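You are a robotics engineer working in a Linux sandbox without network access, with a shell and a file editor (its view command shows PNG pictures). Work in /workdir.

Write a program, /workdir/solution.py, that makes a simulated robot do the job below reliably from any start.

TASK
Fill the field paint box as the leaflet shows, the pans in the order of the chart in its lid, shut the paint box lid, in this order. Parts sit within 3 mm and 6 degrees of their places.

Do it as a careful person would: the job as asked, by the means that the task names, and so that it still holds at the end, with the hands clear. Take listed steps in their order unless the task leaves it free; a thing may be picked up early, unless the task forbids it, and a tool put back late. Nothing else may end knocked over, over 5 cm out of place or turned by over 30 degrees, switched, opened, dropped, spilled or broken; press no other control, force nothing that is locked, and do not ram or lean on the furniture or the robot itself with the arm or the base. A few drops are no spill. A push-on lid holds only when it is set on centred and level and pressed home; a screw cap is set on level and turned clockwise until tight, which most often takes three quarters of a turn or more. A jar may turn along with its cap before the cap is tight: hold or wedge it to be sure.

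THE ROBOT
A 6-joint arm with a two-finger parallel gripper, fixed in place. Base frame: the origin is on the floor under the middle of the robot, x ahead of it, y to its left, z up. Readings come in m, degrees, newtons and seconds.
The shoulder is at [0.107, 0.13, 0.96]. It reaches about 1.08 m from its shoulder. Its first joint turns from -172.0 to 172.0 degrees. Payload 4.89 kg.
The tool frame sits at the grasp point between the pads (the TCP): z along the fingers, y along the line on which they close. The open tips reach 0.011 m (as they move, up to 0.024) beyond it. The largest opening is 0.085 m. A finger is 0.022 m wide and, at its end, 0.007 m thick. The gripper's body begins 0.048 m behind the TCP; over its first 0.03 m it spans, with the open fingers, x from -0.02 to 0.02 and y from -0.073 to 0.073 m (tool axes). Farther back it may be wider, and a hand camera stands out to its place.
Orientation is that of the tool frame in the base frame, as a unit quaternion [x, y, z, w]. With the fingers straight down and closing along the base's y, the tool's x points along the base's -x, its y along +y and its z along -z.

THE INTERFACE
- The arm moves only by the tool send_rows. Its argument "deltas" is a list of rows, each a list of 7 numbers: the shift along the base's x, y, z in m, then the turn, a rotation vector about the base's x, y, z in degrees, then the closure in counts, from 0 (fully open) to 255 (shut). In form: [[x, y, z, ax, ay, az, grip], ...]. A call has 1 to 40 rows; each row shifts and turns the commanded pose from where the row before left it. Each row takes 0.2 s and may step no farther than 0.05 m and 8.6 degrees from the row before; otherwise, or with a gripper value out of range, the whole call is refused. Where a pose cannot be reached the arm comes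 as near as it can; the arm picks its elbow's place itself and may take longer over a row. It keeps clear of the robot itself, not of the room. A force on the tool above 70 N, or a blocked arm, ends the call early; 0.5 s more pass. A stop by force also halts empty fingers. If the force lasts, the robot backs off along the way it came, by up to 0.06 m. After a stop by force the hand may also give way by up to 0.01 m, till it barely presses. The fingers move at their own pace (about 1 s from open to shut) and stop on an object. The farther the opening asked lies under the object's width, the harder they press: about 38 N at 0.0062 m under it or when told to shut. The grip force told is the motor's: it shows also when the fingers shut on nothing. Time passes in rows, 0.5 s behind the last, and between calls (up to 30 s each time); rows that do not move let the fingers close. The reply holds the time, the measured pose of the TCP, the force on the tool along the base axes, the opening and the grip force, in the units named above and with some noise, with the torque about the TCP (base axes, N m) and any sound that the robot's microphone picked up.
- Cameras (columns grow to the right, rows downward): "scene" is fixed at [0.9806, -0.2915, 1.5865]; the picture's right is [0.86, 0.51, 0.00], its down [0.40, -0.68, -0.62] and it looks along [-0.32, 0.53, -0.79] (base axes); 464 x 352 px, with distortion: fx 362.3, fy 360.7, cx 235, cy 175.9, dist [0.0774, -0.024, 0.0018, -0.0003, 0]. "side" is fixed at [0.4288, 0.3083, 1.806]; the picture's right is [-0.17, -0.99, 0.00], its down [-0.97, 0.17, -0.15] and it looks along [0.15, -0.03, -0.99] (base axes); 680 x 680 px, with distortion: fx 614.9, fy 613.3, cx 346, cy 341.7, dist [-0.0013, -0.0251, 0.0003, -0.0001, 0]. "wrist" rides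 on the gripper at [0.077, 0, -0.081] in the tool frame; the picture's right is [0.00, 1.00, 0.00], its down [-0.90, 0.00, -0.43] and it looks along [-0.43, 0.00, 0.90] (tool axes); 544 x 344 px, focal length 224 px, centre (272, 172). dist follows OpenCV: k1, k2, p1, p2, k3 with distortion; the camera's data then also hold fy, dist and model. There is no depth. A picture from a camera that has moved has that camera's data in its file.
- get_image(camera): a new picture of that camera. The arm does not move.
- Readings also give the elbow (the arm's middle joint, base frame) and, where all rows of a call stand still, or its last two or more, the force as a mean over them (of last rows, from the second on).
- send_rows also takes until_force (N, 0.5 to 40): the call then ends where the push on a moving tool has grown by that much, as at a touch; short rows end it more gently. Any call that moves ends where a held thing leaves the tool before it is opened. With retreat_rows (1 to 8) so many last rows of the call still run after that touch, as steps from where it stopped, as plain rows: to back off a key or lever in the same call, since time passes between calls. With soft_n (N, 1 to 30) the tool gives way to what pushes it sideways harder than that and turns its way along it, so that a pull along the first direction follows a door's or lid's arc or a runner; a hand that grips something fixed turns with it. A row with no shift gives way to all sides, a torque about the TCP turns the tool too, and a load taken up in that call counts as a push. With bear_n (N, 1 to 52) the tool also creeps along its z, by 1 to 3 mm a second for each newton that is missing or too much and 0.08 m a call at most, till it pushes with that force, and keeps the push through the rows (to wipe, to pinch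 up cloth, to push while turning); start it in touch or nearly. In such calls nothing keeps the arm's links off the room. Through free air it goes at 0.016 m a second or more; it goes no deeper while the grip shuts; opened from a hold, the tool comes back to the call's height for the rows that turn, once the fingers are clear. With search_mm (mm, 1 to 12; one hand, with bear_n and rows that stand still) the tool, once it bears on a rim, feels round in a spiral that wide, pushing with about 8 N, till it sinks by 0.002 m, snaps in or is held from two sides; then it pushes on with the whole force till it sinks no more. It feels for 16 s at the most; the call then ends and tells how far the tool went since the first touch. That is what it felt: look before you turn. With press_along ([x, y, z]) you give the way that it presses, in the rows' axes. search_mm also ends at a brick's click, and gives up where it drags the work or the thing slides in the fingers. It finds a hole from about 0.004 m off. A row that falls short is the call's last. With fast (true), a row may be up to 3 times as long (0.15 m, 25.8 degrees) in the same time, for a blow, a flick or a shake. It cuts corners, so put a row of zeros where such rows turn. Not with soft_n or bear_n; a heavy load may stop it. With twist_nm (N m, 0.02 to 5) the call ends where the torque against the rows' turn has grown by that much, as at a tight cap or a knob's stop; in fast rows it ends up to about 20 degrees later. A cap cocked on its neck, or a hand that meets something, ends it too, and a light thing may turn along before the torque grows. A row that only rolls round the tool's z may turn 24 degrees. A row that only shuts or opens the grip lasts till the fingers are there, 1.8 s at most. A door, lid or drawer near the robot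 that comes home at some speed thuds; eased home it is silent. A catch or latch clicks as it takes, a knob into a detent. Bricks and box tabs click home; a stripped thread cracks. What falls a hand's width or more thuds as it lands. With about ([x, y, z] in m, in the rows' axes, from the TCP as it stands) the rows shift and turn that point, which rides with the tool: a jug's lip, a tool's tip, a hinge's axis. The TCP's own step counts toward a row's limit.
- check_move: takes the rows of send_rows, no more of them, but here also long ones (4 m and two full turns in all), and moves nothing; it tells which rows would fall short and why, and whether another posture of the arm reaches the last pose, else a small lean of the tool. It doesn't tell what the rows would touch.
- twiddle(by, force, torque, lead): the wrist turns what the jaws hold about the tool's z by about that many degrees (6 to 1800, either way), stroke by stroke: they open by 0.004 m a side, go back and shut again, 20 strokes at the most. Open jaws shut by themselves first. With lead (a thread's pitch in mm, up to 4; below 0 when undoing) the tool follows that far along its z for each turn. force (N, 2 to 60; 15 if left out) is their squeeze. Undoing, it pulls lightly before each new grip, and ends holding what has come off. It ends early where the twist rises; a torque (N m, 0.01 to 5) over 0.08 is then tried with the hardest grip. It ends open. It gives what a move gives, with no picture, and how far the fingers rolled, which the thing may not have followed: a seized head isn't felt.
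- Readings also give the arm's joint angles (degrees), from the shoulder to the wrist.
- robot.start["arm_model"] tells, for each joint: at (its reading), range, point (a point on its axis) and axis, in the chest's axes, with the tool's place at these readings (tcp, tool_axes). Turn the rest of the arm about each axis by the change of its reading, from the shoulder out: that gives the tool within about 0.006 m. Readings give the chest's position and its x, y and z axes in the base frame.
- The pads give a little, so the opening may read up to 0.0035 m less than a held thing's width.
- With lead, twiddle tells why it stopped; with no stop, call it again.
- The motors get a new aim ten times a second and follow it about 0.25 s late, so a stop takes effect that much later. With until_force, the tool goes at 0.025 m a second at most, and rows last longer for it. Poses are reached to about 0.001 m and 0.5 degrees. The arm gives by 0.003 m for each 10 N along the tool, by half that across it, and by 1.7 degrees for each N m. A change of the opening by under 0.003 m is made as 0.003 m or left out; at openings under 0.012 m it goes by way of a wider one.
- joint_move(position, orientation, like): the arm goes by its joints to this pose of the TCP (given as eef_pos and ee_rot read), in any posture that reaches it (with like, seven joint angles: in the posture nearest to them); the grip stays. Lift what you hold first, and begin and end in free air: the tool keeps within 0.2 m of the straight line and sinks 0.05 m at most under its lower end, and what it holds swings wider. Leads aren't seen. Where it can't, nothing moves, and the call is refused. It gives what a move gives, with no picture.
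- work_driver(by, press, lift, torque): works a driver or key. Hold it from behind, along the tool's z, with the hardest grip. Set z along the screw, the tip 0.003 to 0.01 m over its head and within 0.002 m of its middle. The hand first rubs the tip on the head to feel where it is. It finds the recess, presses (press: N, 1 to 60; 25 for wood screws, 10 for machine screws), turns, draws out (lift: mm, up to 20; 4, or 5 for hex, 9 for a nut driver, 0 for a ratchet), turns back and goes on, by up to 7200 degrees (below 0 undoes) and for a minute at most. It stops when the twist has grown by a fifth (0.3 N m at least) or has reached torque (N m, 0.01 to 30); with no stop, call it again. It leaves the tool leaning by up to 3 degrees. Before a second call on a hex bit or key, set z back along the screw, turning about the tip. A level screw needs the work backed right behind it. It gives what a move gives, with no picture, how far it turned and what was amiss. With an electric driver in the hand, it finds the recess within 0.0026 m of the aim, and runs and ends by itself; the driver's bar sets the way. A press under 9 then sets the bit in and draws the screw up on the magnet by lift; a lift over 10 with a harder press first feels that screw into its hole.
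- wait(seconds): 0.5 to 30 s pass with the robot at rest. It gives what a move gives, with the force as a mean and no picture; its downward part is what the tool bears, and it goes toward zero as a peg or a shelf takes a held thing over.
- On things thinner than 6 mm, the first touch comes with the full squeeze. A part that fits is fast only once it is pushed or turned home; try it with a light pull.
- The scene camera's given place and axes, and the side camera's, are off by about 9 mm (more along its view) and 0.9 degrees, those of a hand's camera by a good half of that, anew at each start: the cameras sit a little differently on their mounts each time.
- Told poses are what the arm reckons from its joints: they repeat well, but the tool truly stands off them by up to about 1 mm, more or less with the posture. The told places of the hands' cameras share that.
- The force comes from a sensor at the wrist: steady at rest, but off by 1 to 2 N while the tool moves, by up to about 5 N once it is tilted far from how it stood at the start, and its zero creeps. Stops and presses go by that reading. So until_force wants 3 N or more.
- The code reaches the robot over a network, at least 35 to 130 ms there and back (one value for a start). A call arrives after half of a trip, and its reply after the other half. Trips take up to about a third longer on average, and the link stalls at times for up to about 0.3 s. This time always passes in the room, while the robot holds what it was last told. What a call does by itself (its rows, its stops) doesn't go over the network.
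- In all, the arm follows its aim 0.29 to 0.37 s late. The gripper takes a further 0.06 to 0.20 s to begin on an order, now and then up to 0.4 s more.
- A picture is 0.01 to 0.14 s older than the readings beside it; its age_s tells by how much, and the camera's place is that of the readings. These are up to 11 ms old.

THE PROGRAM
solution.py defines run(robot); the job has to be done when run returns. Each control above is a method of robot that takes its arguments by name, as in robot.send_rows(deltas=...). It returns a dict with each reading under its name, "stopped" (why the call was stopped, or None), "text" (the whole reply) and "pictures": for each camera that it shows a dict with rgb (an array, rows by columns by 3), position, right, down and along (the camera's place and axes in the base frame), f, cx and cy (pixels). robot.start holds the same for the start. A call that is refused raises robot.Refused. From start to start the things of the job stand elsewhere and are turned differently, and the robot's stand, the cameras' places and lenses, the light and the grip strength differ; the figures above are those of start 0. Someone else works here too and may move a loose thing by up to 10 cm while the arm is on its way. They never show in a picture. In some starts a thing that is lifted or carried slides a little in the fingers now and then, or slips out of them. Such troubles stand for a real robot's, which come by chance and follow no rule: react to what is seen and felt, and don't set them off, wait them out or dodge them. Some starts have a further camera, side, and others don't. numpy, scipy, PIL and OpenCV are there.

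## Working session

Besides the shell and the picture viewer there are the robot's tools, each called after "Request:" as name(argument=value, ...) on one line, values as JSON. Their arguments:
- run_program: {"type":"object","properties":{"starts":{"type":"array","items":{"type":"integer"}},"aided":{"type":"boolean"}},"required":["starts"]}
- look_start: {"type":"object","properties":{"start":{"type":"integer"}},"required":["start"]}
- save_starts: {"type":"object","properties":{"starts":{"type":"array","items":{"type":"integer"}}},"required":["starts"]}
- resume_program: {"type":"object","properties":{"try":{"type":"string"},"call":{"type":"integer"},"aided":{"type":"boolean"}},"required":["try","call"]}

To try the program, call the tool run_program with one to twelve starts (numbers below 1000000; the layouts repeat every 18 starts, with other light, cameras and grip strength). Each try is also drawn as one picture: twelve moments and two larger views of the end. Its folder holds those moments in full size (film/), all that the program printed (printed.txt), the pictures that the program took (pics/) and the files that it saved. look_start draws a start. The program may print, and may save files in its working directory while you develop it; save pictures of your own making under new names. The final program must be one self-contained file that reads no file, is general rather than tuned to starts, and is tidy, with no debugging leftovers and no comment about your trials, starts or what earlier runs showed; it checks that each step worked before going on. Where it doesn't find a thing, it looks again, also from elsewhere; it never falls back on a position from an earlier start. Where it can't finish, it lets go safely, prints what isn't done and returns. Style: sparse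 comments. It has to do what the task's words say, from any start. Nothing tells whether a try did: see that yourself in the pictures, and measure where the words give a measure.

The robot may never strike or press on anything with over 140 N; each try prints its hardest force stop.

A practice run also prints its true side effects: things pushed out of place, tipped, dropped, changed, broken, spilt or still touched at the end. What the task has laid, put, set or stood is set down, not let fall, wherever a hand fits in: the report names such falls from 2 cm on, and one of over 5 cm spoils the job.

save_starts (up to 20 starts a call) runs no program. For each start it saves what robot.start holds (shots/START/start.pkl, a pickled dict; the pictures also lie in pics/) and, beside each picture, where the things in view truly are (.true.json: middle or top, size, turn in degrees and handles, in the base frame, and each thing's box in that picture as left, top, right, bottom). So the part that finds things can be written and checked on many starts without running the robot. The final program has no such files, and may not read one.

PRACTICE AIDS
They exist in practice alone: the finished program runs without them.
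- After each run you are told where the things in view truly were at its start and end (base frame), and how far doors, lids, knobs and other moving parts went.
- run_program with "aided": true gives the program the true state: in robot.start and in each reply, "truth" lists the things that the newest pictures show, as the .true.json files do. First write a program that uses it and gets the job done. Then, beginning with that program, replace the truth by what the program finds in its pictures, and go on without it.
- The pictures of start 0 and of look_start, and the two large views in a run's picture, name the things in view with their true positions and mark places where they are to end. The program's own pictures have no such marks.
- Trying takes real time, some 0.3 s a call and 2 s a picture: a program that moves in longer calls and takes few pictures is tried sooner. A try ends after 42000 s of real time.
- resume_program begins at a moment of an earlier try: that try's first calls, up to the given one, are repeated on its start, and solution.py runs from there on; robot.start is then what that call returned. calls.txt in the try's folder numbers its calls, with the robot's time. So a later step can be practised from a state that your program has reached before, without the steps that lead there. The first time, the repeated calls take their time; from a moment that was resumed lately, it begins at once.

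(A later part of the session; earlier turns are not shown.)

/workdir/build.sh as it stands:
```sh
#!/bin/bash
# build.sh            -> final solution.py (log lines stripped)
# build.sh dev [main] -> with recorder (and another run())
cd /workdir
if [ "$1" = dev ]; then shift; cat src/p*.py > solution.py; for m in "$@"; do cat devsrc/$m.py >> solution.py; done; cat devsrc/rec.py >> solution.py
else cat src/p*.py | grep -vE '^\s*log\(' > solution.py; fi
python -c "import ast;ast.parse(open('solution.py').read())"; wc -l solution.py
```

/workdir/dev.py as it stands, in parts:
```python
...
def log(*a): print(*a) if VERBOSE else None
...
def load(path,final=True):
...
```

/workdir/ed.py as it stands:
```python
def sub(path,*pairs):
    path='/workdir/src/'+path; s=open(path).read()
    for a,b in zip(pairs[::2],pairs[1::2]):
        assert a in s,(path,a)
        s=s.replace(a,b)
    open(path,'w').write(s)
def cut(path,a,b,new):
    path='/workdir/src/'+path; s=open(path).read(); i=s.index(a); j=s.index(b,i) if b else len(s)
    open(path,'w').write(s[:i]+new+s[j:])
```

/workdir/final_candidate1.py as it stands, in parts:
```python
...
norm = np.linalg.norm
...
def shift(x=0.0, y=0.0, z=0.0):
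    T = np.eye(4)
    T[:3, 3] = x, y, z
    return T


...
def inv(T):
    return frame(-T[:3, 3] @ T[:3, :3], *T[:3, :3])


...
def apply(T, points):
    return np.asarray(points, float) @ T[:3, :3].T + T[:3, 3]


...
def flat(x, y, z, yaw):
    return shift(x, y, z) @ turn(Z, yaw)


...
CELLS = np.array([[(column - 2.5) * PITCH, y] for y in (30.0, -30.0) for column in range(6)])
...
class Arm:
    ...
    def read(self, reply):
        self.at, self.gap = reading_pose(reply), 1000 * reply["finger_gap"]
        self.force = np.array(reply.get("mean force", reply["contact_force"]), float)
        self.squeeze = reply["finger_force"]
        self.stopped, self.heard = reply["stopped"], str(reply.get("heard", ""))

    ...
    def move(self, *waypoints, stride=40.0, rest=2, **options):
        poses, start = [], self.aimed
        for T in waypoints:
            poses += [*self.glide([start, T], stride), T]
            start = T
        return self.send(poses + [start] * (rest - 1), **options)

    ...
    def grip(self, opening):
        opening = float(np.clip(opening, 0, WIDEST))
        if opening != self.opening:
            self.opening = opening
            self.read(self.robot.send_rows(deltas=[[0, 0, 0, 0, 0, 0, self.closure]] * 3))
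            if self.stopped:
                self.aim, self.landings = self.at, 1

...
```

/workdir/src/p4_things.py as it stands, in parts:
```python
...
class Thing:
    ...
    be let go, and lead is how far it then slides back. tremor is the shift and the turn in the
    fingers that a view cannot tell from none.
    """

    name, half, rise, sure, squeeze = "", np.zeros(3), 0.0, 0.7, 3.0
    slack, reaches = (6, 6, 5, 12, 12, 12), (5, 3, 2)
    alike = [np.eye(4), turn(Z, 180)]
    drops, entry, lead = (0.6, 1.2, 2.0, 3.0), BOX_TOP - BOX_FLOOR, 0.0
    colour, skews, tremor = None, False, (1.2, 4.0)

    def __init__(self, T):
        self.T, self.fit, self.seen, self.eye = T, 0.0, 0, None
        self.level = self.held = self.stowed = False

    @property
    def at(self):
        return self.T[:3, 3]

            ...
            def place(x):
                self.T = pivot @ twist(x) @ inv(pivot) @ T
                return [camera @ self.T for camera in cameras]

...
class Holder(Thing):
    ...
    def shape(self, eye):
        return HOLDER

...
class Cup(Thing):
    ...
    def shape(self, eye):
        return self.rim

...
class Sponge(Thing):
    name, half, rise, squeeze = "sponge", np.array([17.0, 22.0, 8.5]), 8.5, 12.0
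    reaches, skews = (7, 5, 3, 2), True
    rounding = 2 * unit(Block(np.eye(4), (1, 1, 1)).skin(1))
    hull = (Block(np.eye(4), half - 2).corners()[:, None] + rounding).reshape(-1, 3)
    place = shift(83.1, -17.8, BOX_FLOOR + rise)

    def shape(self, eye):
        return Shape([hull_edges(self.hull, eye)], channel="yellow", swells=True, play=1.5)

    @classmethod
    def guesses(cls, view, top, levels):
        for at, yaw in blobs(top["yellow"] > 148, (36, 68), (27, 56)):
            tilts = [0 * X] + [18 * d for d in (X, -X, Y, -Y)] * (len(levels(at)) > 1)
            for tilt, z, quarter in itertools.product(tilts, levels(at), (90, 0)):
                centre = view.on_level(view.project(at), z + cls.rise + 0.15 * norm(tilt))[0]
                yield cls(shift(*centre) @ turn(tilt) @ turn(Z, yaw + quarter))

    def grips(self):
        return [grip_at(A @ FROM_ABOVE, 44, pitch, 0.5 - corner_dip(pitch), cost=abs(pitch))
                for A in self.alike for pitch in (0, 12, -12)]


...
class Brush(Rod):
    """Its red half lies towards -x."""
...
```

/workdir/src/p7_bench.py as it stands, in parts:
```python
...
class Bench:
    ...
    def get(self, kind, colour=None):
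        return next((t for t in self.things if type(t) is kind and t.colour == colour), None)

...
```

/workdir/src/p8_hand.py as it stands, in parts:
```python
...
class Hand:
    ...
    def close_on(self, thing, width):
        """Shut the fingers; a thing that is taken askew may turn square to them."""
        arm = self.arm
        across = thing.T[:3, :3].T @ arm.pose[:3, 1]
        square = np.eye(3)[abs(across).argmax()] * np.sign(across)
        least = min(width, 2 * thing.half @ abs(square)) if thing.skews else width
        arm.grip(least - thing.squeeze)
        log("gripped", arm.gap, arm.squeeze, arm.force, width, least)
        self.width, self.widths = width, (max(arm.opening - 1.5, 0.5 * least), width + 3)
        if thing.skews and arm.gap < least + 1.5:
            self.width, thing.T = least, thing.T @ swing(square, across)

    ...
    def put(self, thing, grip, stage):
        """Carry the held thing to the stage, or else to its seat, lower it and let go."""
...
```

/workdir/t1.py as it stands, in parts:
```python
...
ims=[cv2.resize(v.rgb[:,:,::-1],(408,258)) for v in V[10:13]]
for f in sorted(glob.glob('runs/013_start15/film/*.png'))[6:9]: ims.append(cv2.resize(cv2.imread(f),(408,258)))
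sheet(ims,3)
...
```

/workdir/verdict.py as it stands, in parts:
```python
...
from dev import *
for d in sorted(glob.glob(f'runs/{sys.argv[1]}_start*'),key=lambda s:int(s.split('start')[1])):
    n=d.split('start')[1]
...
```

Request:
run_program(starts=[23,1012], aided=true)

```text
start 23: the program ran to its end; ended at 635 s after 355 calls; force stops 0; side effects: none; picture: runs/029_start23/film.png
truly, at the start (base frame, m): pan holder middle [0.472, 0.655, 0.768], turned -45.0 degrees; paint pan middle [0.343, 0.655, 0.757], turned -143.0 degrees; paint pan middle [0.673, 0.25, 0.757], turned -105.0 degrees; paint pan middle [0.382, 0.433, 0.757], turned -72.0 degrees; paint pan middle [0.48, 0.309, 0.757], turned -135.0 degrees; paint pan middle [0.945, 0.235, 0.746], turned -43.0 degrees; paint pan middle [0.221, 0.572, 0.752], turned 64.0 degrees; paint pan middle [0.81, 0.299, 0.757], turned -145.0 degrees; paint pan middle [0.36, 0.493, 0.757], turned 78.0 degrees; paint pan middle [0.688, 0.494, 0.757], turned 46.0 degrees; paint pan middle [0.61, 0.629, 0.757], turned -173.0 degrees; paint pan middle [0.274, 0.601, 0.757], turned -125.0 degrees; paint pan middle [0.843, 0.112, 0.746], turned -38.0 degrees; travel brush middle [0.825, 0.344, 0.762], turned -45.0 degrees; gouache tube middle [0.732, 0.289, 0.757], turned -26.0 degrees; small sponge middle [0.92, 0.335, 0.757], turned 102.0 degrees
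truly, at the end (base frame, m): pan holder middle [0.472, 0.655, 0.768], turned -45.0 degrees; paint pan middle [0.343, 0.655, 0.757], turned -143.0 degrees; paint pan middle [0.673, 0.25, 0.757], turned -105.0 degrees; paint pan middle [0.382, 0.433, 0.757], turned -72.0 degrees; paint pan middle [0.48, 0.309, 0.757], turned -135.0 degrees; paint pan middle [0.945, 0.235, 0.746], turned -43.0 degrees; paint pan middle [0.22, 0.573, 0.752], turned 62.0 degrees; paint pan middle [0.81, 0.299, 0.757], turned -145.0 degrees; paint pan middle [0.36, 0.493, 0.757], turned 79.0 degrees; paint pan middle [0.688, 0.494, 0.757], turned 46.0 degrees; paint pan middle [0.61, 0.629, 0.757], turned -173.0 degrees; paint pan middle [0.274, 0.601, 0.757], turned -125.0 degrees; paint pan middle [0.843, 0.112, 0.746], turned -38.0 degrees; travel brush middle [0.825, 0.344, 0.762], turned -45.0 degrees; gouache tube middle [0.732, 0.289, 0.757], turned -26.0 degrees; small sponge middle [0.747, 0.192, 0.759], turned 103.0 degrees
Not done: pan holder, paint pan 1, paint pan 2, paint pan 3, paint pan 4, paint pan 5, paint pan 6, paint pan 7, paint pan 8, paint pan 9, paint pan 10, paint pan 11, paint pan 12, water cup, sponge, brush, paint tube, shutting the lid.
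cpu 78 calls 355 views 34

start 1012: the program ran to its end; ended at 626 s after 359 calls; force stops 0; side effects: none; picture: runs/029_start1012/film.png
truly, at the start (base frame, m): pan holder middle [0.726, -0.401, 0.768], turned -135.0 degrees; paint pan middle [0.739, -0.248, 0.752], turned 5.0 degrees; paint pan middle [0.28, -0.638, 0.757], turned -159.0 degrees; paint pan middle [0.303, -0.489, 0.757], turned -146.0 degrees; paint pan middle [0.579, -0.639, 0.757], turned -171.0 degrees; paint pan middle [0.185, -0.579, 0.757], turned 158.0 degrees; paint pan middle [0.613, -0.21, 0.757], turned -135.0 degrees; paint pan middle [0.375, -0.706, 0.757], turned -113.0 degrees; paint pan middle [0.571, -0.252, 0.757], turned -135.0 degrees; paint pan middle [0.38, -0.619, 0.757], turned -75.0 degrees; paint pan middle [0.298, -0.55, 0.757], turned 99.0 degrees; paint pan middle [0.675, -0.313, 0.757], turned 34.0 degrees; paint pan middle [0.287, -0.86, 0.746], turned -45.0 degrees; travel brush middle [0.415, -0.754, 0.762], turned -135.0 degrees; gouache tube middle [0.315, -0.688, 0.757], turned 74.0 degrees; small sponge middle [0.215, -0.744, 0.748], turned 152.0 degrees
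truly, at the end (base frame, m): pan holder middle [0.726, -0.401, 0.768], turned -135.0 degrees; paint pan middle [0.74, -0.247, 0.752], turned 8.0 degrees; paint pan middle [0.28, -0.638, 0.757], turned -159.0 degrees; paint pan middle [0.303, -0.489, 0.757], turned -146.0 degrees; paint pan middle [0.579, -0.639, 0.757], turned -171.0 degrees; paint pan middle [0.185, -0.579, 0.757], turned 158.0 degrees; paint pan middle [0.613, -0.21, 0.757], turned -135.0 degrees; paint pan middle [0.375, -0.706, 0.757], turned -113.0 degrees; paint pan middle [0.571, -0.252, 0.757], turned -135.0 degrees; paint pan middle [0.38, -0.619, 0.757], turned -75.0 degrees; paint pan middle [0.298, -0.55, 0.757], turned 99.0 degrees; paint pan middle [0.675, -0.313, 0.757], turned 34.0 degrees; paint pan middle [0.287, -0.86, 0.746], turned -45.0 degrees; travel brush middle [0.415, -0.754, 0.762], turned -135.0 degrees; gouache tube middle [0.315, -0.688, 0.757], turned 74.0 degrees; small sponge middle [0.588, -0.354, 0.759], turned 163.0 degrees
Not done: pan holder, paint pan 1, paint pan 2, paint pan 3, paint pan 4, paint pan 5, paint pan 6, paint pan 7, paint pan 8, paint pan 9, paint pan 10, paint pan 11, paint pan 12, water cup, sponge, brush, paint tube, shutting the lid.
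cpu 70 calls 359 views 34
```

```bash
cd /workdir && for s in 23 1012; do echo == $s; grep -E "EXP|TROUBLE" runs/029_start$s/log.txt | cut -d' ' -f4- | sort -s -k1,1; done
```

```text
== 23
direct 35.3/6.9! 33.6/5.2 33.2/4.5 33.2/3.9
direct 33.6/4.3 33.6/4.1 33.6/4.2 33.6/3.3
direct 33.2/6.1 33.6/3.8 33.6/3.6 33.6/3.7
direct 35.9/8.5! 33.2/4.5 33.2/4.3 33.2/4.2
direct 31.5/5.2 31.5/5.3 31.5/5.7 31.5/5.3
direct 34.0/4.2 33.6/3.9 33.6/3.6 33.6/3.7
hard 29.6/7.1 29.6/8.0 29.6/7.5 29.6/7.8
hard 29.2/7.1 29.2/7.9 29.2/8.1 29.2/7.6
hard 27.9/9.1 29.6/6.5 29.2/7.7 29.2/7.3
hard 30.0/8.1 29.2/8.0 29.2/7.4 29.2/8.0
hard 29.2/7.6 29.2/7.8 29.2/7.8 29.2/7.8
hard 29.6/7.5 29.6/6.9 29.6/6.7 29.6/7.6
light 37.2/2.6 36.7/2.1 36.7/2.9 36.7/2.3
light 34.9/3.4 34.9/3.4 34.9/3.4 34.9/3.2
light 36.7/2.1 36.7/2.6 36.7/2.0 36.7/2.0
light 37.2/2.7 37.2/2.2 37.2/2.7 37.2/2.3
light 39.9/6.6! 34.4/3.4 34.4/3.8 34.4/3.6
light 34.9/3.0 34.9/3.1 34.9/2.8 34.9/3.2
steps 30.9/0.2 32.8/7.1 34.0/0.1 38.4/13.4!
steps 33.2/7.0 30.9/17.9 33.2/8.0 33.6/4.1
steps 32.8/4.7 37.2/10.0! 32.3/6.2 33.2/0.1
steps 32.3/8.0 35.3/7.8! 32.8/4.7 32.8/4.1
steps 27.9/12.7 33.2/7.1 39.3/12.8! 32.8/6.2
steps 39.9/12.4! 31.5/5.8 31.5/5.0 31.5/5.1
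touch 31.5/8.1 30.9/5.8 30.9/5.9 30.9/6.2
touch 35.7/7.5! 35.7/6.1! 32.3/7.3 31.5/11.4
touch 33.2/4.1 33.2/4.0 33.2/4.0 33.2/3.6
touch 33.2/4.2 33.2/4.3 33.2/4.5 33.2/4.3
touch 32.3/5.9 32.3/8.4 39.9/10.2! 31.9/0.9
touch 33.6/3.8 33.6/3.7 33.6/3.8 33.6/4.2
== 1012
direct 38.8/14.2! 32.5/4.2 32.5/3.5 32.5/3.5
direct 32.9/3.8 32.9/3.7 32.9/3.6 32.9/3.5
direct 33.3/3.3 33.3/3.2 33.3/3.3 33.3/2.7
direct 33.3/3.1 33.3/3.0 33.3/3.0 33.3/3.1
direct 36.4/8.7! 32.5/3.3 32.5/3.6 32.5/3.6
direct 32.9/7.0 34.7/6.9! 33.3/3.1 33.3/3.1
hard 29.7/6.4 29.7/6.1 29.7/6.3 29.7/6.0
hard 28.0/7.3 29.7/6.0 29.7/5.8 29.7/5.9
hard 29.0/6.2 29.0/5.7 29.0/6.5 29.0/6.9
hard 28.7/6.6 29.0/7.0 29.0/6.9 29.0/6.7
hard 28.7/6.4 28.7/6.4 28.7/6.0 28.7/6.5
hard 29.7/12.9 28.7/6.6 28.7/6.6 28.7/6.8
light 36.7/1.9 36.7/1.9 36.7/2.0 36.7/1.7
light 34.7/2.6 35.3/2.0 35.3/2.5 35.3/3.0
light 35.7/2.3 36.0/2.6 36.0/2.4 36.0/2.0
light 32.5/13.8 36.4/4.0! 36.0/2.1 36.0/2.6
light 37.4/6.3! 36.0/1.9 36.0/1.8 36.0/1.9
light 37.4/3.2! 36.7/1.7 36.7/2.3 36.7/1.6
steps 33.3/3.0 33.3/3.5 33.3/3.5 33.3/3.4
steps 33.3/8.6 35.3/6.4 31.8/5.3 39.2/14.1!
steps 28.0/13.7 37.1/11.7! 33.6/3.4 33.6/3.5
steps 33.3/3.0 33.3/3.7 33.3/3.1 33.3/2.8
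steps 27.3/11.7 28.0/12.3 32.5/5.2! 39.9/0.0
steps 30.8/15.7 38.1/13.2! 32.9/3.0 32.5/3.9
touch 32.9/3.7 32.9/3.4 32.9/3.8 32.9/3.6
touch 33.6/3.6 33.6/3.1 33.6/2.8 33.6/3.4
touch 32.9/3.7 32.9/3.4 32.9/3.5 32.9/3.6
touch 33.6/1.2 33.6/2.9 33.6/3.1 33.6/3.2
touch 37.1/11.6! 33.6/2.9 33.6/2.9 33.6/2.6
touch 33.6/2.9 33.6/2.6 33.6/2.6 33.6/3.2
```

```bash
cd /workdir && python3 - <<'E'
from ed import *
sub('p4_things.py','    colour, skews, tremor = None, False, (1.2, 4.0)\n','    colour, skews, springy, tremor = None, False, False, (1.2, 4.0)\n',
'    reaches, skews = (7, 5, 3, 2), True\n','    reaches, skews, springy = (7, 5, 3, 2), True, True\n')
sub('p8_hand.py','''        arm.grip(least - thing.squeeze)
''','''        arm.grip(least - thing.squeeze)
        if thing.springy:
            arm.steady_grip()
''')
s=open('src/p5_arm.py').read()
s=s.rstrip('\n')+'''

    def steady_grip(self):
        """On a springy thing the fingers may bounce; stand still until their gap stays put."""
        for _ in range(8):
            gap, squeeze = self.gap, self.squeeze
            if self.move(self.aimed) and abs(self.gap - gap) < 0.6 and abs(self.squeeze - squeeze) < 1.5:
                break
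'''
open('src/p5_arm.py','w').write(s)
E
./build.sh && cp solution.py final_candidate2.py && python3 -m pyflakes solution.py 2>/dev/null; awk 'length>120' solution.py | wc -l; grep -n "log(\|ROUGHLY\|berth" solution.py | grep -v "np.log"; diff final_candidate1.py solution.py | grep -c '^[<>]'
```

```text
2317 solution.py
0
55
```

Request:
run_program(starts=[1014,1015,1016,1017,1018,1027])

```text
start 1014: the program ran to its end; ended at 1353 s after 635 calls; force stops 0; side effects: none; picture: runs/030_start1014/film.png
truly, at the start (base frame, m): pan holder middle [0.578, 0.549, 0.768], turned -45.0 degrees; paint pan middle [0.455, 0.658, 0.746], turned -60.0 degrees; paint pan middle [0.754, 0.069, 0.757], turned -45.0 degrees; paint pan middle [0.771, 0.412, 0.757], turned 49.0 degrees; paint pan middle [0.623, 0.183, 0.757], turned 4.0 degrees; paint pan middle [1.001, 0.081, 0.746], turned 156.0 degrees; paint pan middle [0.499, 0.421, 0.757], turned -134.0 degrees; paint pan middle [0.705, 0.021, 0.75], turned -160.0 degrees; paint pan middle [0.316, 0.5, 0.746], turned -109.0 degrees; paint pan middle [0.823, 0.366, 0.757], turned 100.0 degrees; paint pan middle [0.691, 0.51, 0.757], turned -57.0 degrees; paint pan middle [0.425, 0.457, 0.757], turned -128.0 degrees; paint pan middle [0.913, 0.144, 0.757], turned -118.0 degrees; travel brush middle [0.931, 0.238, 0.762], turned -45.0 degrees; gouache tube middle [0.835, 0.214, 0.757], turned -45.0 degrees; small sponge middle [0.889, -0.002, 0.748], turned 111.0 degrees
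truly, at the end (base frame, m): pan holder middle [0.652, 0.324, 0.764], turned -45.0 degrees; paint pan middle [0.627, 0.392, 0.764], turned -45.0 degrees; paint pan middle [0.646, 0.373, 0.764], turned -45.0 degrees; paint pan middle [0.682, 0.336, 0.764], turned -45.0 degrees; paint pan middle [0.701, 0.318, 0.764], turned 135.0 degrees; paint pan middle [0.72, 0.299, 0.764], turned 135.0 degrees; paint pan middle [0.585, 0.349, 0.764], turned -45.0 degrees; paint pan middle [0.603, 0.33, 0.764], turned -45.0 degrees; paint pan middle [0.641, 0.293, 0.764], turned -45.0 degrees; paint pan middle [0.659, 0.275, 0.764], turned 135.0 degrees; paint pan middle [0.677, 0.257, 0.764], turned 135.0 degrees; travel brush middle [0.586, 0.287, 0.761], turned -45.0 degrees; gouache tube middle [0.661, 0.212, 0.761], turned -45.0 degrees; small sponge middle [0.706, 0.228, 0.763], turned 135.0 degrees; water cup middle [0.749, 0.27, 0.764], turned -77.0 degrees; paint box lid middle [0.66, 0.299, 0.777], turned to -0.0 degrees (shut 0.0, open 115.0)
truly, parts that move: paint box lid turns from 0 (shut) to 115 (open) degrees: -0 at the start, -0 to -0 on the way, -0 at the end
The box is filled and shut.

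start 1015: the program ran to its end; ended at 1144 s after 570 calls; force stops 0; side effects: none; picture: runs/030_start1015/film.png
truly, at the start (base frame, m): pan holder middle [0.613, 0.514, 0.768], turned -45.0 degrees; paint pan middle [0.47, 0.499, 0.757], turned -86.0 degrees; paint pan middle [0.771, 0.01, 0.757], turned 138.0 degrees; paint pan middle [0.556, 0.349, 0.757], turned -81.0 degrees; paint pan middle [0.636, 0.168, 0.757], turned -175.0 degrees; paint pan middle [0.855, -0.066, 0.754], turned -103.0 degrees; paint pan middle [0.402, 0.4, 0.757], turned -127.0 degrees; paint pan middle [0.823, 0.085, 0.757], turned -124.0 degrees; paint pan middle [0.465, 0.358, 0.757], turned -45.0 degrees; paint pan middle [0.756, 0.119, 0.757], turned 15.0 degrees; paint pan middle [0.521, 0.281, 0.757], turned -31.0 degrees; paint pan middle [0.46, 0.6, 0.746], turned -161.0 degrees; paint pan middle [1.02, 0.1, 0.755], turned 83.0 degrees; travel brush middle [0.967, 0.203, 0.762], turned -45.0 degrees; gouache tube middle [0.908, 0.162, 0.757], turned -34.0 degrees; small sponge middle [0.853, 0.019, 0.759], turned 141.0 degrees
truly, at the end (base frame, m): pan holder middle [0.687, 0.288, 0.764], turned -45.0 degrees; paint pan middle [0.662, 0.355, 0.764], turned -45.0 degrees; paint pan middle [0.681, 0.337, 0.764], turned 135.0 degrees; paint pan middle [0.7, 0.319, 0.764], turned -45.0 degrees; paint pan middle [0.718, 0.3, 0.764], turned 135.0 degrees; paint pan middle [0.737, 0.281, 0.764], turned -45.0 degrees; paint pan middle [0.755, 0.263, 0.764], turned 134.0 degrees; paint pan middle [0.62, 0.313, 0.764], turned -45.0 degrees; paint pan middle [0.639, 0.295, 0.764], turned -45.0 degrees; paint pan middle [0.657, 0.276, 0.764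], turned 135.0 degrees; paint pan middle [0.676, 0.258, 0.764], turned -45.0 degrees; paint pan middle [0.694, 0.239, 0.764], turned 134.0 degrees; paint pan middle [0.712, 0.221, 0.764], turned -45.0 degrees; travel brush middle [0.619, 0.25, 0.761], turned -45.0 degrees; gouache tube middle [0.697, 0.176, 0.761], turned -45.0 degrees; small sponge middle [0.741, 0.192, 0.763], turned 135.0 degrees
The box is filled and shut.

start 1016: the program ran to its end; ended at 1254 s after 600 calls; force stops 0; side effects: none; picture: runs/030_start1016/film.png
truly, at the start (base frame, m): pan holder middle [0.507, 0.691, 0.768], turned -45.0 degrees; paint pan middle [0.362, 0.645, 0.757], turned -109.0 degrees; paint pan middle [0.718, 0.221, 0.757], turned -4.0 degrees; paint pan middle [0.733, 0.591, 0.753], turned 135.0 degrees; paint pan middle [0.54, 0.334, 0.757], turned -42.0 degrees; paint pan middle [0.932, 0.4, 0.75], turned 51.0 degrees; paint pan middle [0.333, 0.579, 0.757], turned 131.0 degrees; paint pan middle [0.774, 0.286, 0.757], turned -1.0 degrees; paint pan middle [0.217, 0.657, 0.746], turned 18.0 degrees; paint pan middle [0.692, 0.313, 0.757], turned -133.0 degrees; paint pan middle [0.437, 0.529, 0.757], turned -165.0 degrees; paint pan middle [0.29, 0.675, 0.746], turned 130.0 degrees; paint pan middle [0.916, 0.271, 0.753], turned 65.0 degrees; travel brush middle [0.861, 0.38, 0.762], turned -45.0 degrees; gouache tube middle [0.765, 0.356, 0.757], turned -45.0 degrees; small sponge middle [0.825, 0.189, 0.758], turned 76.0 degrees
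truly, at the end (base frame, m): pan holder middle [0.581, 0.466, 0.764], turned -45.0 degrees; paint pan middle [0.556, 0.532, 0.764], turned -45.0 degrees; paint pan middle [0.575, 0.514, 0.764], turned 135.0 degrees; paint pan middle [0.593, 0.496, 0.764], turned 136.0 degrees; paint pan middle [0.611, 0.478, 0.764], turned -46.0 degrees; paint pan middle [0.63, 0.459, 0.764], turned 135.0 degrees; paint pan middle [0.648, 0.44, 0.764], turned 134.0 degrees; paint pan middle [0.513, 0.49, 0.764], turned 135.0 degrees; paint pan middle [0.532, 0.472, 0.764], turned -45.0 degrees; paint pan middle [0.551, 0.454, 0.764], turned -45.0 degrees; paint pan middle [0.569, 0.435, 0.764], turned 135.0 degrees; paint pan middle [0.588, 0.417, 0.764], turned 135.0 degrees; paint pan middle [0.606, 0.399, 0.764], turned -45.0 degrees; travel brush middle [0.516, 0.428, 0.761], turned -46.0 degrees; gouache tube middle [0.592, 0.354, 0.761], turned -46.0 degrees; small sponge middle [0.635, 0.369, 0.763], turned 135.0 degrees
The box is filled and shut.

start 1017: the program ran to its end; ended at 1143 s after 551 calls; force stops 0; side effects: none; picture: runs/030_start1017/film.png
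truly, at the start (base frame, m): pan holder middle [0.542, 0.514, 0.768], turned -45.0 degrees; paint pan middle [0.382, 0.499, 0.757], turned 169.0 degrees; paint pan middle [0.75, 0.047, 0.757], turned -132.0 degrees; paint pan middle [0.628, 0.1, 0.757], turned -33.0 degrees; paint pan middle [0.682, 0.124, 0.757], turned 95.0 degrees; paint pan middle [0.815, 0.011, 0.757], turned -118.0 degrees; paint pan middle [0.393, 0.382, 0.757], turned -179.0 degrees; paint pan middle [0.767, 0.124, 0.757], turned 79.0 degrees; paint pan middle [0.32, 0.452, 0.753], turned 94.0 degrees; paint pan middle [0.865, 0.314, 0.754], turned -9.0 degrees; paint pan middle [0.479, 0.242, 0.757], turned 124.0 degrees; paint pan middle [0.438, 0.464, 0.757], turned -112.0 degrees; paint pan middle [0.855, 0.03, 0.757], turned 146.0 degrees; travel brush middle [0.896, 0.203, 0.762], turned -45.0 degrees; gouache tube middle [0.838, 0.127, 0.757], turned 126.0 degrees; small sponge middle [0.909, 0.095, 0.759], turned -31.0 degrees
truly, at the end (base frame, m): pan holder middle [0.617, 0.288, 0.764], turned -45.0 degrees; paint pan middle [0.591, 0.355, 0.764], turned 135.0 degrees; paint pan middle [0.609, 0.337, 0.764], turned -45.0 degrees; paint pan middle [0.629, 0.319, 0.764], turned -45.0 degrees; paint pan middle [0.647, 0.3, 0.764], turned 134.0 degrees; paint pan middle [0.666, 0.282, 0.764], turned -44.0 degrees; paint pan middle [0.685, 0.264, 0.764], turned 135.0 degrees; paint pan middle [0.549, 0.313, 0.764], turned 135.0 degrees; paint pan middle [0.568, 0.295, 0.764], turned 135.0 degrees; paint pan middle [0.587, 0.276, 0.764], turned -45.0 degrees; paint pan middle [0.605, 0.257, 0.764], turned 135.0 degrees; paint pan middle [0.624, 0.24, 0.764], turned 135.0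 degrees; paint pan middle [0.642, 0.222, 0.764], turned 135.0 degrees; travel brush middle [0.552, 0.251, 0.761], turned -46.0 degrees; gouache tube middle [0.626, 0.177, 0.761], turned -46.0 degrees; small sponge middle [0.67, 0.192, 0.763], turned -45.0 degrees
The box is filled and shut.

start 1018: the program ran to its end; ended at 1315 s after 616 calls; force stops 0; side effects: none; picture: runs/030_start1018/film.png
truly, at the start (base frame, m): pan holder middle [0.472, 0.655, 0.768], turned -45.0 degrees; paint pan middle [0.342, 0.588, 0.757], turned 116.0 degrees; paint pan middle [0.728, 0.217, 0.757], turned -99.0 degrees; paint pan middle [0.406, 0.474, 0.757], turned -124.0 degrees; paint pan middle [0.675, 0.541, 0.757], turned -131.0 degrees; paint pan middle [0.796, 0.043, 0.746], turned -64.0 degrees; paint pan middle [0.245, 0.591, 0.753], turned -112.0 degrees; paint pan middle [0.78, 0.319, 0.757], turned -118.0 degrees; paint pan middle [0.29, 0.528, 0.757], turned -159.0 degrees; paint pan middle [0.702, 0.491, 0.757], turned -97.0 degrees; paint pan middle [0.453, 0.349, 0.757], turned 19.0 degrees; paint pan middle [0.362, 0.632, 0.757], turned -53.0 degrees; paint pan middle [0.842, 0.205, 0.755], turned -159.0 degrees; travel brush middle [0.825, 0.344, 0.762], turned -45.0 degrees; gouache tube middle [0.611, 0.186, 0.757], turned -130.0 degrees; small sponge middle [0.871, 0.262, 0.759], turned 53.0 degrees
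truly, at the end (base frame, m): pan holder middle [0.545, 0.43, 0.764], turned -45.0 degrees; paint pan middle [0.52, 0.498, 0.764], turned 135.0 degrees; paint pan middle [0.539, 0.479, 0.764], turned -45.0 degrees; paint pan middle [0.557, 0.461, 0.764], turned -45.0 degrees; paint pan middle [0.576, 0.442, 0.764], turned -45.0 degrees; paint pan middle [0.594, 0.424, 0.764], turned -45.0 degrees; paint pan middle [0.613, 0.405, 0.764], turned 136.0 degrees; paint pan middle [0.478, 0.456, 0.764], turned -45.0 degrees; paint pan middle [0.497, 0.437, 0.764], turned -45.0 degrees; paint pan middle [0.515, 0.418, 0.764], turned -45.0 degrees; paint pan middle [0.533, 0.4, 0.764], turned -45.0 degrees; paint pan middle [0.552, 0.382, 0.764], turned -45.0 degrees; paint pan middle [0.57, 0.363, 0.764], turned 135.0 degrees; travel brush middle [0.481, 0.393, 0.761], turned -45.0 degrees; gouache tube middle [0.554, 0.318, 0.761], turned -46.0 degrees; small sponge middle [0.6, 0.333, 0.763], turned -45.0 degrees
The box is filled and shut.

start 1027: the program ran to its end; ended at 1366 s after 617 calls; force stops 0; side effects: none; picture: runs/030_start1027/film.png
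truly, at the start (base frame, m): pan holder middle [0.648, 0.549, 0.768], turned -45.0 degrees; paint pan middle [0.473, 0.554, 0.746], turned 85.0 degrees; paint pan middle [0.785, 0.089, 0.757], turned -147.0 degrees; paint pan middle [0.863, 0.213, 0.757], turned -160.0 degrees; paint pan middle [0.886, 0.434, 0.754], turned -27.0 degrees; paint pan middle [0.91, -0.074, 0.746], turned -116.0 degrees; paint pan middle [0.385, 0.503, 0.746], turned 23.0 degrees; paint pan middle [1.026, 0.281, 0.757], turned 60.0 degrees; paint pan middle [0.605, 0.455, 0.757], turned 5.0 degrees; paint pan middle [0.942, 0.417, 0.746], turned -75.0 degrees; paint pan middle [0.655, 0.226, 0.757], turned 1.0 degrees; paint pan middle [0.511, 0.593, 0.75], turned 144.0 degrees; paint pan middle [0.897, 0.01, 0.757], turned 53.0 degrees; travel brush middle [1.002, 0.238, 0.762], turned -45.0 degrees; gouache tube middle [0.905, 0.179, 0.757], turned -121.0 degrees; small sponge middle [0.94, 0.119, 0.759], turned 38.0 degrees
truly, at the end (base frame, m): pan holder middle [0.723, 0.324, 0.764], turned -45.0 degrees; paint pan middle [0.698, 0.391, 0.764], turned 134.0 degrees; paint pan middle [0.716, 0.372, 0.764], turned -45.0 degrees; paint pan middle [0.735, 0.354, 0.764], turned -45.0 degrees; paint pan middle [0.753, 0.336, 0.764], turned 135.0 degrees; paint pan middle [0.772, 0.317, 0.764], turned -45.0 degrees; paint pan middle [0.79, 0.298, 0.764], turned -45.0 degrees; paint pan middle [0.656, 0.349, 0.764], turned 135.0 degrees; paint pan middle [0.674, 0.33, 0.764], turned 134.0 degrees; paint pan middle [0.692, 0.312, 0.764], turned -45.0 degrees; paint pan middle [0.71, 0.294, 0.764], turned -45.0 degrees; paint pan middle [0.729, 0.275, 0.764], turned 135.0 degrees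; paint pan middle [0.748, 0.257, 0.764], turned -44.0 degrees; travel brush middle [0.658, 0.287, 0.761], turned -47.0 degrees; gouache tube middle [0.732, 0.212, 0.761], turned -45.0 degrees; small sponge middle [0.777, 0.227, 0.763], turned -45.0 degrees
The box is filled and shut.
```

```bash
cd /workdir && cat > offs.py <<'E'
"""stdin: start yaw  holder_x holder_y  brush_x brush_y  tube_x tube_y  sponge_x sponge_y [cup_x cup_y]  (mm, end); offsets relative to the holder's seat"""
import sys,numpy as np
S=dict(brush=(-44,-60.2),tube=(62.5,-60.2),sponge=(83.1,-17.8),cup=(83.1,42.4))
for l in sys.stdin:
    n,a,*v=l.split(); a=np.radians(float(a)); R=np.array([[np.cos(a),np.sin(a)],[-np.sin(a),np.cos(a)]]); v=np.array(v,float).reshape(-1,2)
    print(n,*[f"{k} {(e:=R@(p-v[0])+(-23.3,12.3)-S[k]).round(1)} |{np.linalg.norm(e):.1f}|" for k,p in zip(S,v[1:])])
E
python3 offs.py <<'E'
1014 -45 652 324 586 287 661 212 706 228 749 270
1015 -45 687 288 619 250 697 176 741 192
1016 -45 581 466 516 428 592 354 635 369
1017 -45 617 288 552 251 626 177 670 192
1018 -45 545 430 481 393 554 318 600 333
1027 -45 723 324 658 287 732 212 777 227
E
cat > lastviews.py <<'E'
import sys,glob,cv2,numpy as np
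rows=[]
for d in sorted(glob.glob(f'runs/{sys.argv[1]}_start*')):
    fs=sorted(glob.glob(d+'/pics/*_wrist.png'),key=lambda f:int(f.split('/')[-1].split('_')[0]))
    ims=[cv2.imread(f) for f in fs[-3:-1]]; end=cv2.imread(sorted(glob.glob(d+'/film/*.png'))[-1])
    ims.append(cv2.resize(end,(int(end.shape[1]*344/end.shape[0]),344)))
    r=np.hstack(ims); cv2.putText(r,d.split('start')[1],(4,20),0,0.7,(0,255,255),2); rows.append(r)
w=max(r.shape[1] for r in rows)
cv2.imwrite('v/a.png',np.vstack([np.pad(r,((0,0),(0,w-r.shape[1]),(0,0))) for r in rows]))
E
python3 lastviews.py 030
```

```text
1014 brush [ 0.2 -0.3] |0.4| tube [-0.2 -0.3] |0.4| sponge [-0.3  0.4] |0.5| cup [0.4 0.3] |0.5|
1015 brush [-0.5 -2.5] |2.5| tube [0.5 0.4] |0.6| sponge [-0.3  0.4] |0.5|
1016 brush [ 1.6 -0.3] |1.6| tube [1.2 1.1] |1.6| sponge [ 0.4 -0.3] |0.5|
1017 brush [0.9 0.4] |1.0| tube [-0.9  0.4] |1.0| sponge [-1.  -0.3] |1.1|
1018 brush [1.6 1.1] |1.9| tube [-0.2 -0.3] |0.4| sponge [1.1 0.4] |1.2|
1027 brush [0.9 0.4] |1.0| tube [-0.2 -0.3] |0.4| sponge [ 0.4 -0.3] |0.5|
```

View /workdir/v/a.png

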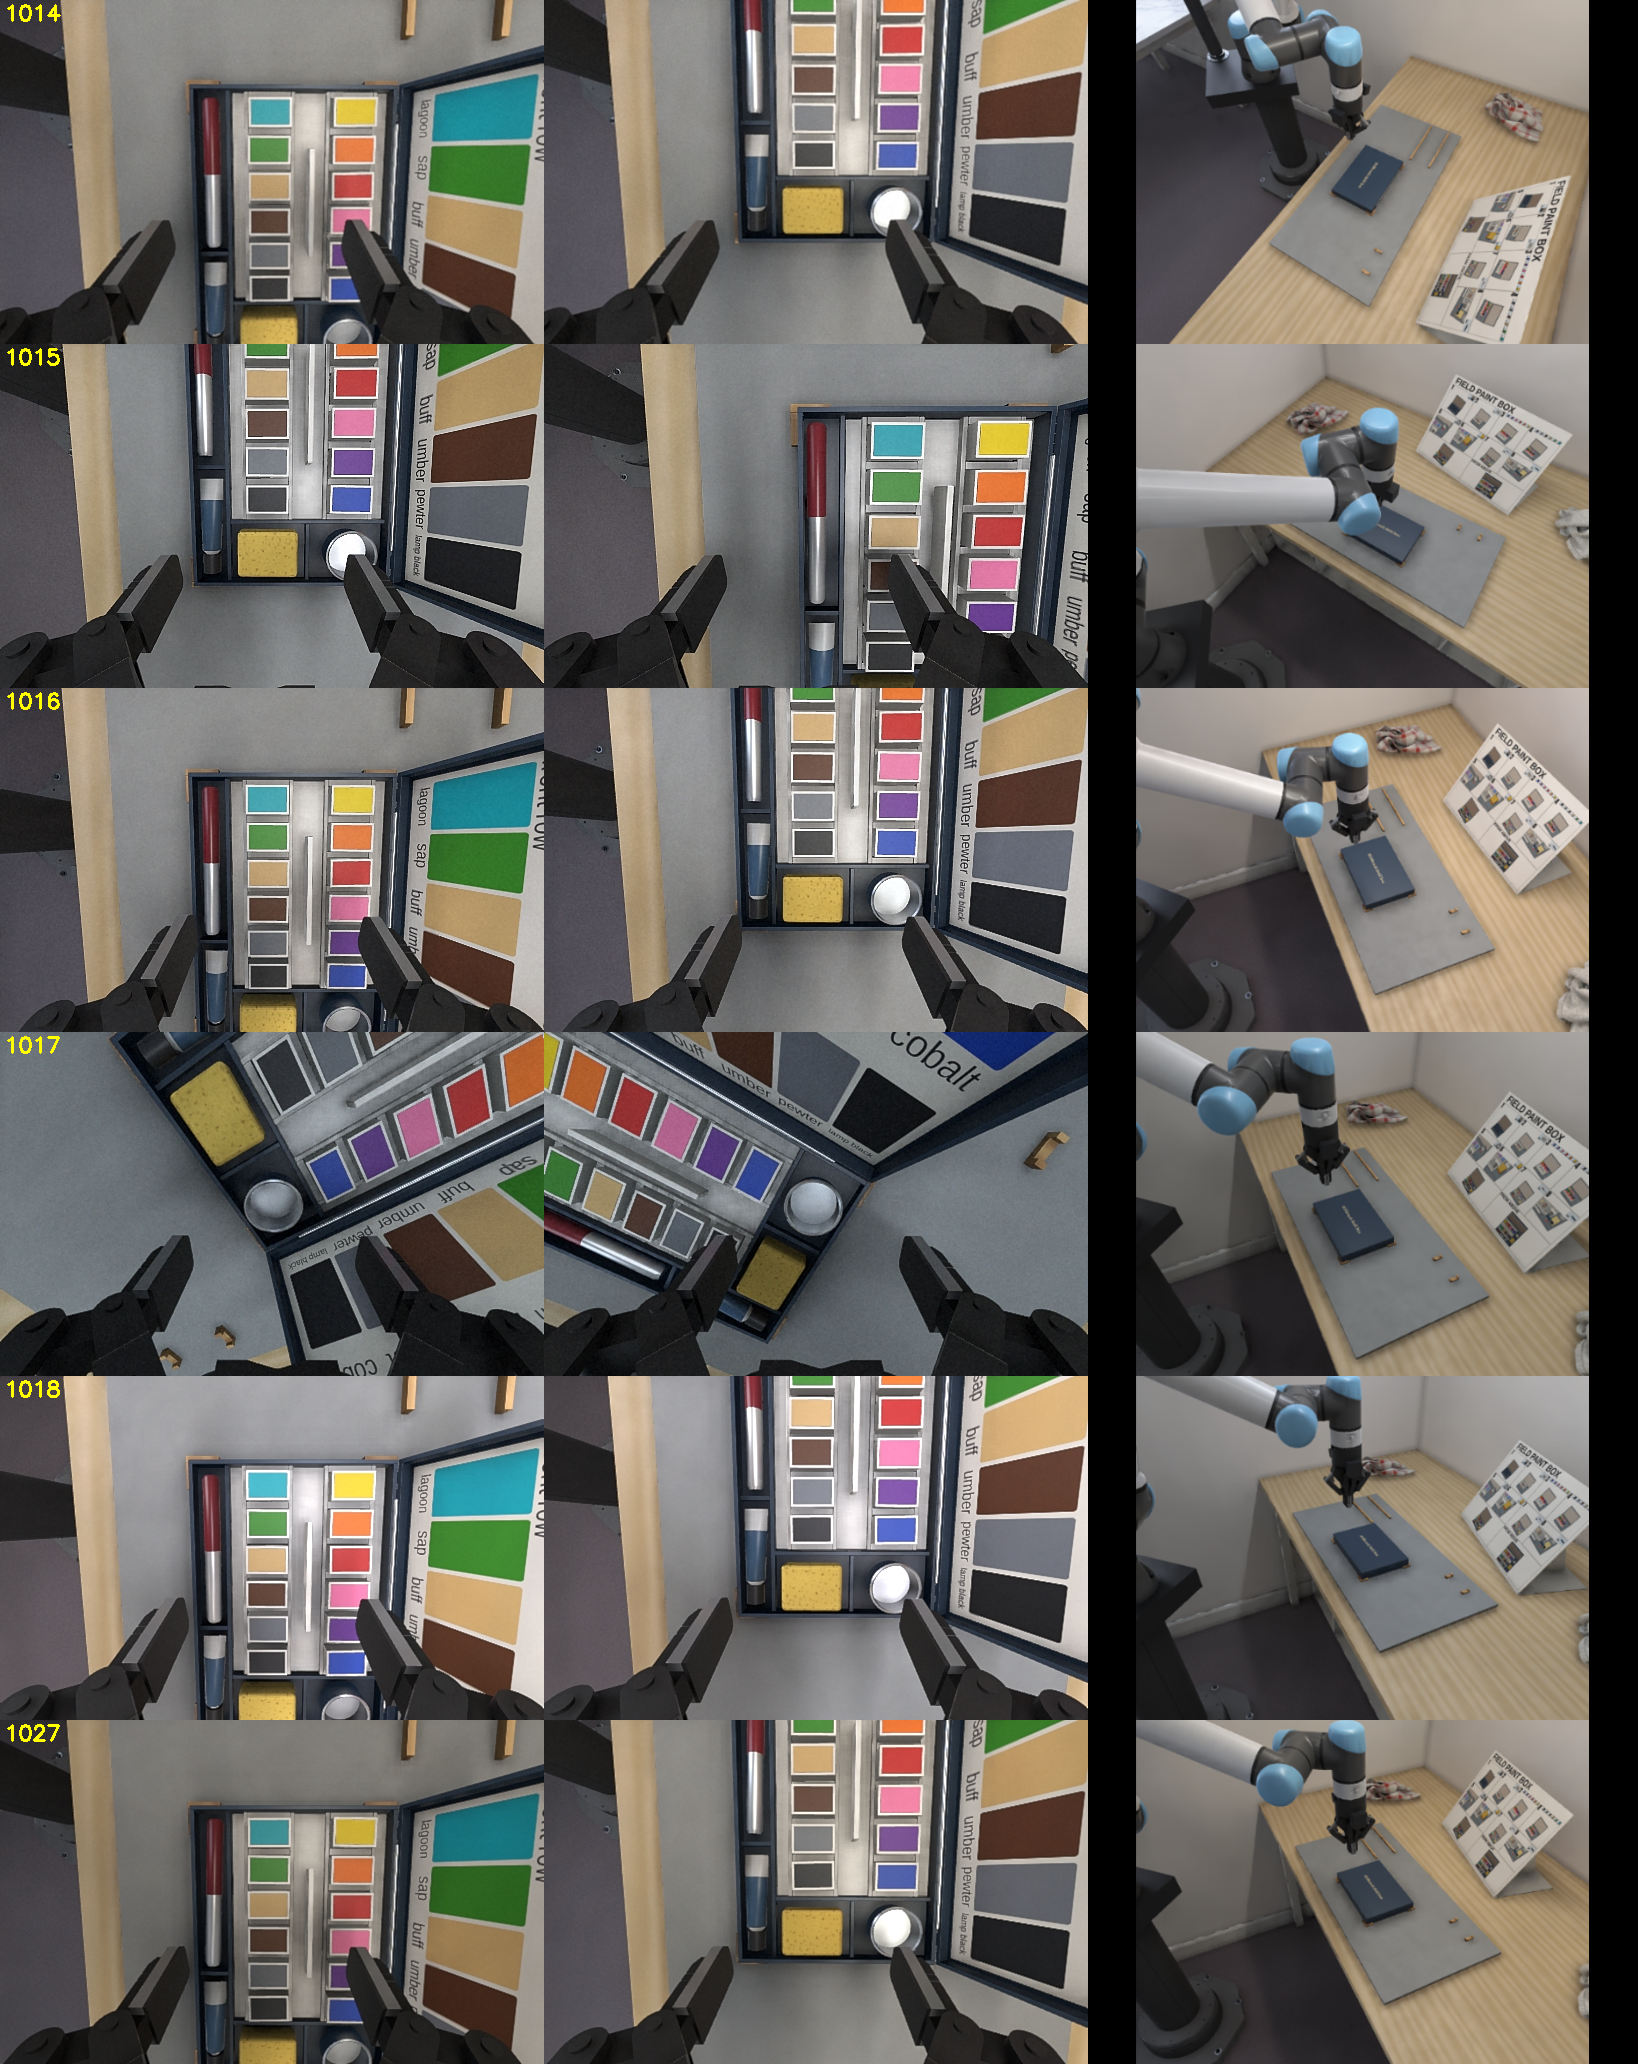

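```bash
cd /workdir && for d in runs/02[1-7]_start*; do [ -f $d/log.txt ] && echo "${d#runs/} $(awk '/plan brush/{f=1;s=""} /== paint tube/{f=0} f&&/verify/{s=s" "$5","$6} END{print s}' $d/log.txt | tr -d '[') => $(grep 'final brush' $d/log.txt | tail -1 | awk '{print $7","$8}' | tr -d '[')"; done; python3 - <<'E'
import glob,cv2,json,numpy as np
d='runs/030_start1015'
fs=sorted(glob.glob(d+'/pics/*_wrist.png'),key=lambda f:int(f.split('/')[-1].split('_')[0]))[-18:]
ims=[]
for f in fs:
    im=cv2.imread(f)[20:300,200:345].copy(); cv2.putText(im,f.split('/')[-1][:3],(2,14),0,0.5,(0,255,255),1); ims.append(im)
cv2.imwrite('v/a.png',np.vstack([np.hstack(ims[:9]),np.hstack(ims[9:])]))
E
```

```text
021_start19  -0.0,2.2 0.5,2.3 0.5,-0.8 => 0.5,-3.7
021_start21  -1.0,0.8 => -1.0,0.2
021_start24  0.5,0.4 => 0.5,-0.3
021_start29  1.0,0.6 => 0.5,-0.3
022_start23  1.5,0.7 1.0,0.8 => 1.0,0.1
022_start25  -1.0,2.3 -1.0,1.6 -1.5,0.3 => -1.5,-0.3
022_start27  -0.5,0.2 => -0.5,-0.4
022_start28  1.0,0.4 => 1.5,-1.0
022_start30  0.5,0.2 => 0.5,-0.8
022_start32  0.5,0.2 => 1.0,-0.6
022_start34  0.0,0.4 => -0.0,0.0
022_start39  0.5,-0.0 => 0.5,-0.7
023_start39  -0.5,0.6 => -0.0,-0.5
024_start20  1.5,0.8 0.5,0.4 => 0.5,-0.8
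024_start23  0.5,0.6 => 1.0,-0.4
024_start31  1.0,-0.3 => 1.0,-0.7
024_start57  -0.0,-0.3 => 0.0,-0.4
026_start1009  1.5,-1.9 2.0,-0.8 0.0,-0.9 => 0.0,-2.6
026_start1012  2.0,0.9 0.0,1.1 => -0.0,0.6
027_start1009  2.0,-2.5 2.5,2.0 -0.5,1.2 => -1.0,0.5
027_start1012  1.0,-0.6 => 1.0,-1.8
```

View /workdir/v/a.png

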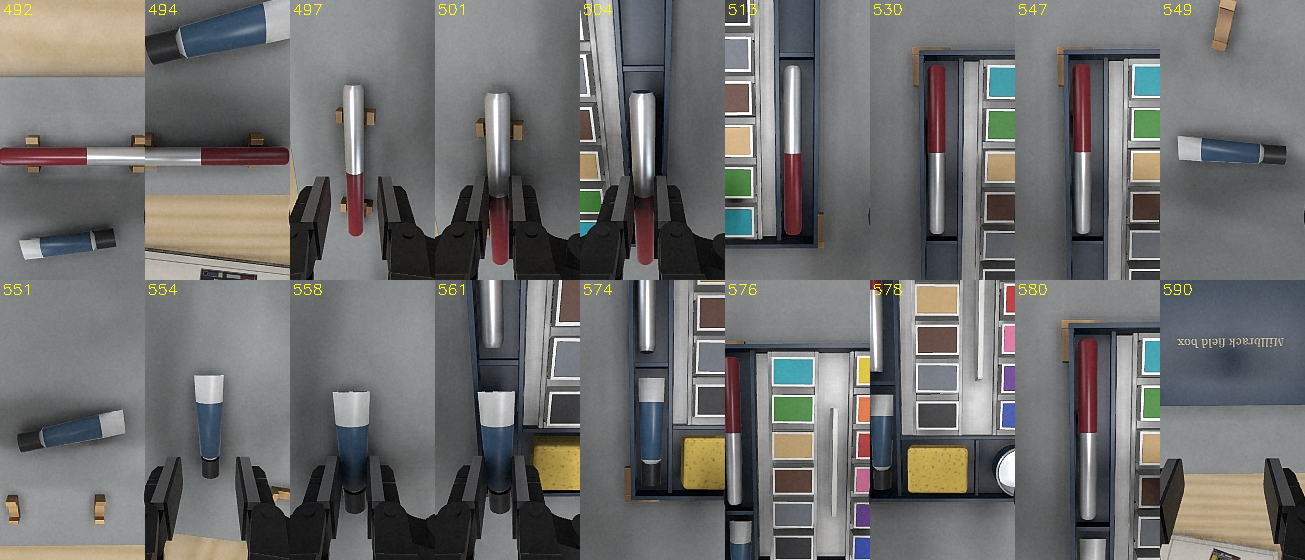

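```bash
cd /workdir && cat > t_a.py <<'E'
from dev import *
R=[]
for d in sorted(glob.glob('runs/01[7-8]_start*')+glob.glob('runs/02[0-7]_start*')):
    if not os.path.exists(d+'/log.pkl'): continue
    L=pickle.load(open(d+'/log.pkl','rb'))
    if not L['start'].get('truth'): continue
    h=[t for t in L['start']['truth'] if t['name']=='pan holder'][0]
    W=flat(1000*h['centre'][0],1000*h['centre'][1],751,h['yaw'])@shift(235.4,-119.9,0)
    on=False; way=None
    for l in L['lines']:
        if 'plan brush' in l: on=True; way=None
        if '== paint tube' in l: on=False
        if on and ' stroke ' in l: way=list(map(float,re.search(r'\[(.*?)\]',l)[1].split()))
        if on and ' verify ' in l:
            c=int(l.split()[0][1:]); tr=L['calls'][c-1][2].get('truth',[])
            b=[t for t in tr if t['name']=='travel brush']; P=np.array([apply(inv(W),1000*np.array(t['centre'])) for t in tr if t['name']=='paint pan'])
            if not b or len(P)<6: continue
            seats=CELLS+(-23.3,12.3); ref=np.mean([p[:2]-seats[norm(seats-p[:2],axis=1).argmin()] for p in P],0)
            t=apply(inv(W),1000*np.array(b[0]['centre']))[:2]-Brush.place[:2,3]-ref
            m=list(map(float,re.search(r'\[(.*?)\]',l)[1].split()))[:2]
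            if way and abs(way[1])>0: print(d[5:],'way %.1f'%way[1],'seen %.1f -> %.1f'%(R[-1][1],m[1]),'true %.1f -> %.1f'%(R[-1][3],t[1]))
            R.append([*m,*t])
    del L
R=np.array(R); print(len(R),'err mean',(R[:,:2]-R[:,2:]).mean(0),'sd',(R[:,:2]-R[:,2:]).std(0),'fit true=a*seen+b',np.polyfit(R[:,1],R[:,3],1),np.polyfit(R[:,0],R[:,2],1))
E
timeout 570 python3 t_a.py
```

```text
020_start19 way -4.1 seen 2.1 -> -1.3 true -11.4 -> -16.3
021_start19 way -4.5 seen 2.2 -> 2.3 true 2.6 -> 2.6
021_start19 way -4.6 seen 2.3 -> -0.8 true 2.6 -> -1.6
022_start25 way -4.5 seen 2.3 -> 1.6 true 1.7 -> 1.7
022_start25 way -3.3 seen 1.6 -> 0.3 true 1.7 -> -0.3
026_start1009 way 3.8 seen -1.9 -> -0.8 true -2.1 -> -2.2
027_start1009 way 5.0 seen -2.5 -> 2.0 true -2.0 -> 2.2
49 err mean [-0.16  1.06] sd [0.43 3.46] fit true=a*seen+b [ 1.64 -1.31] [0.93 0.19]
```

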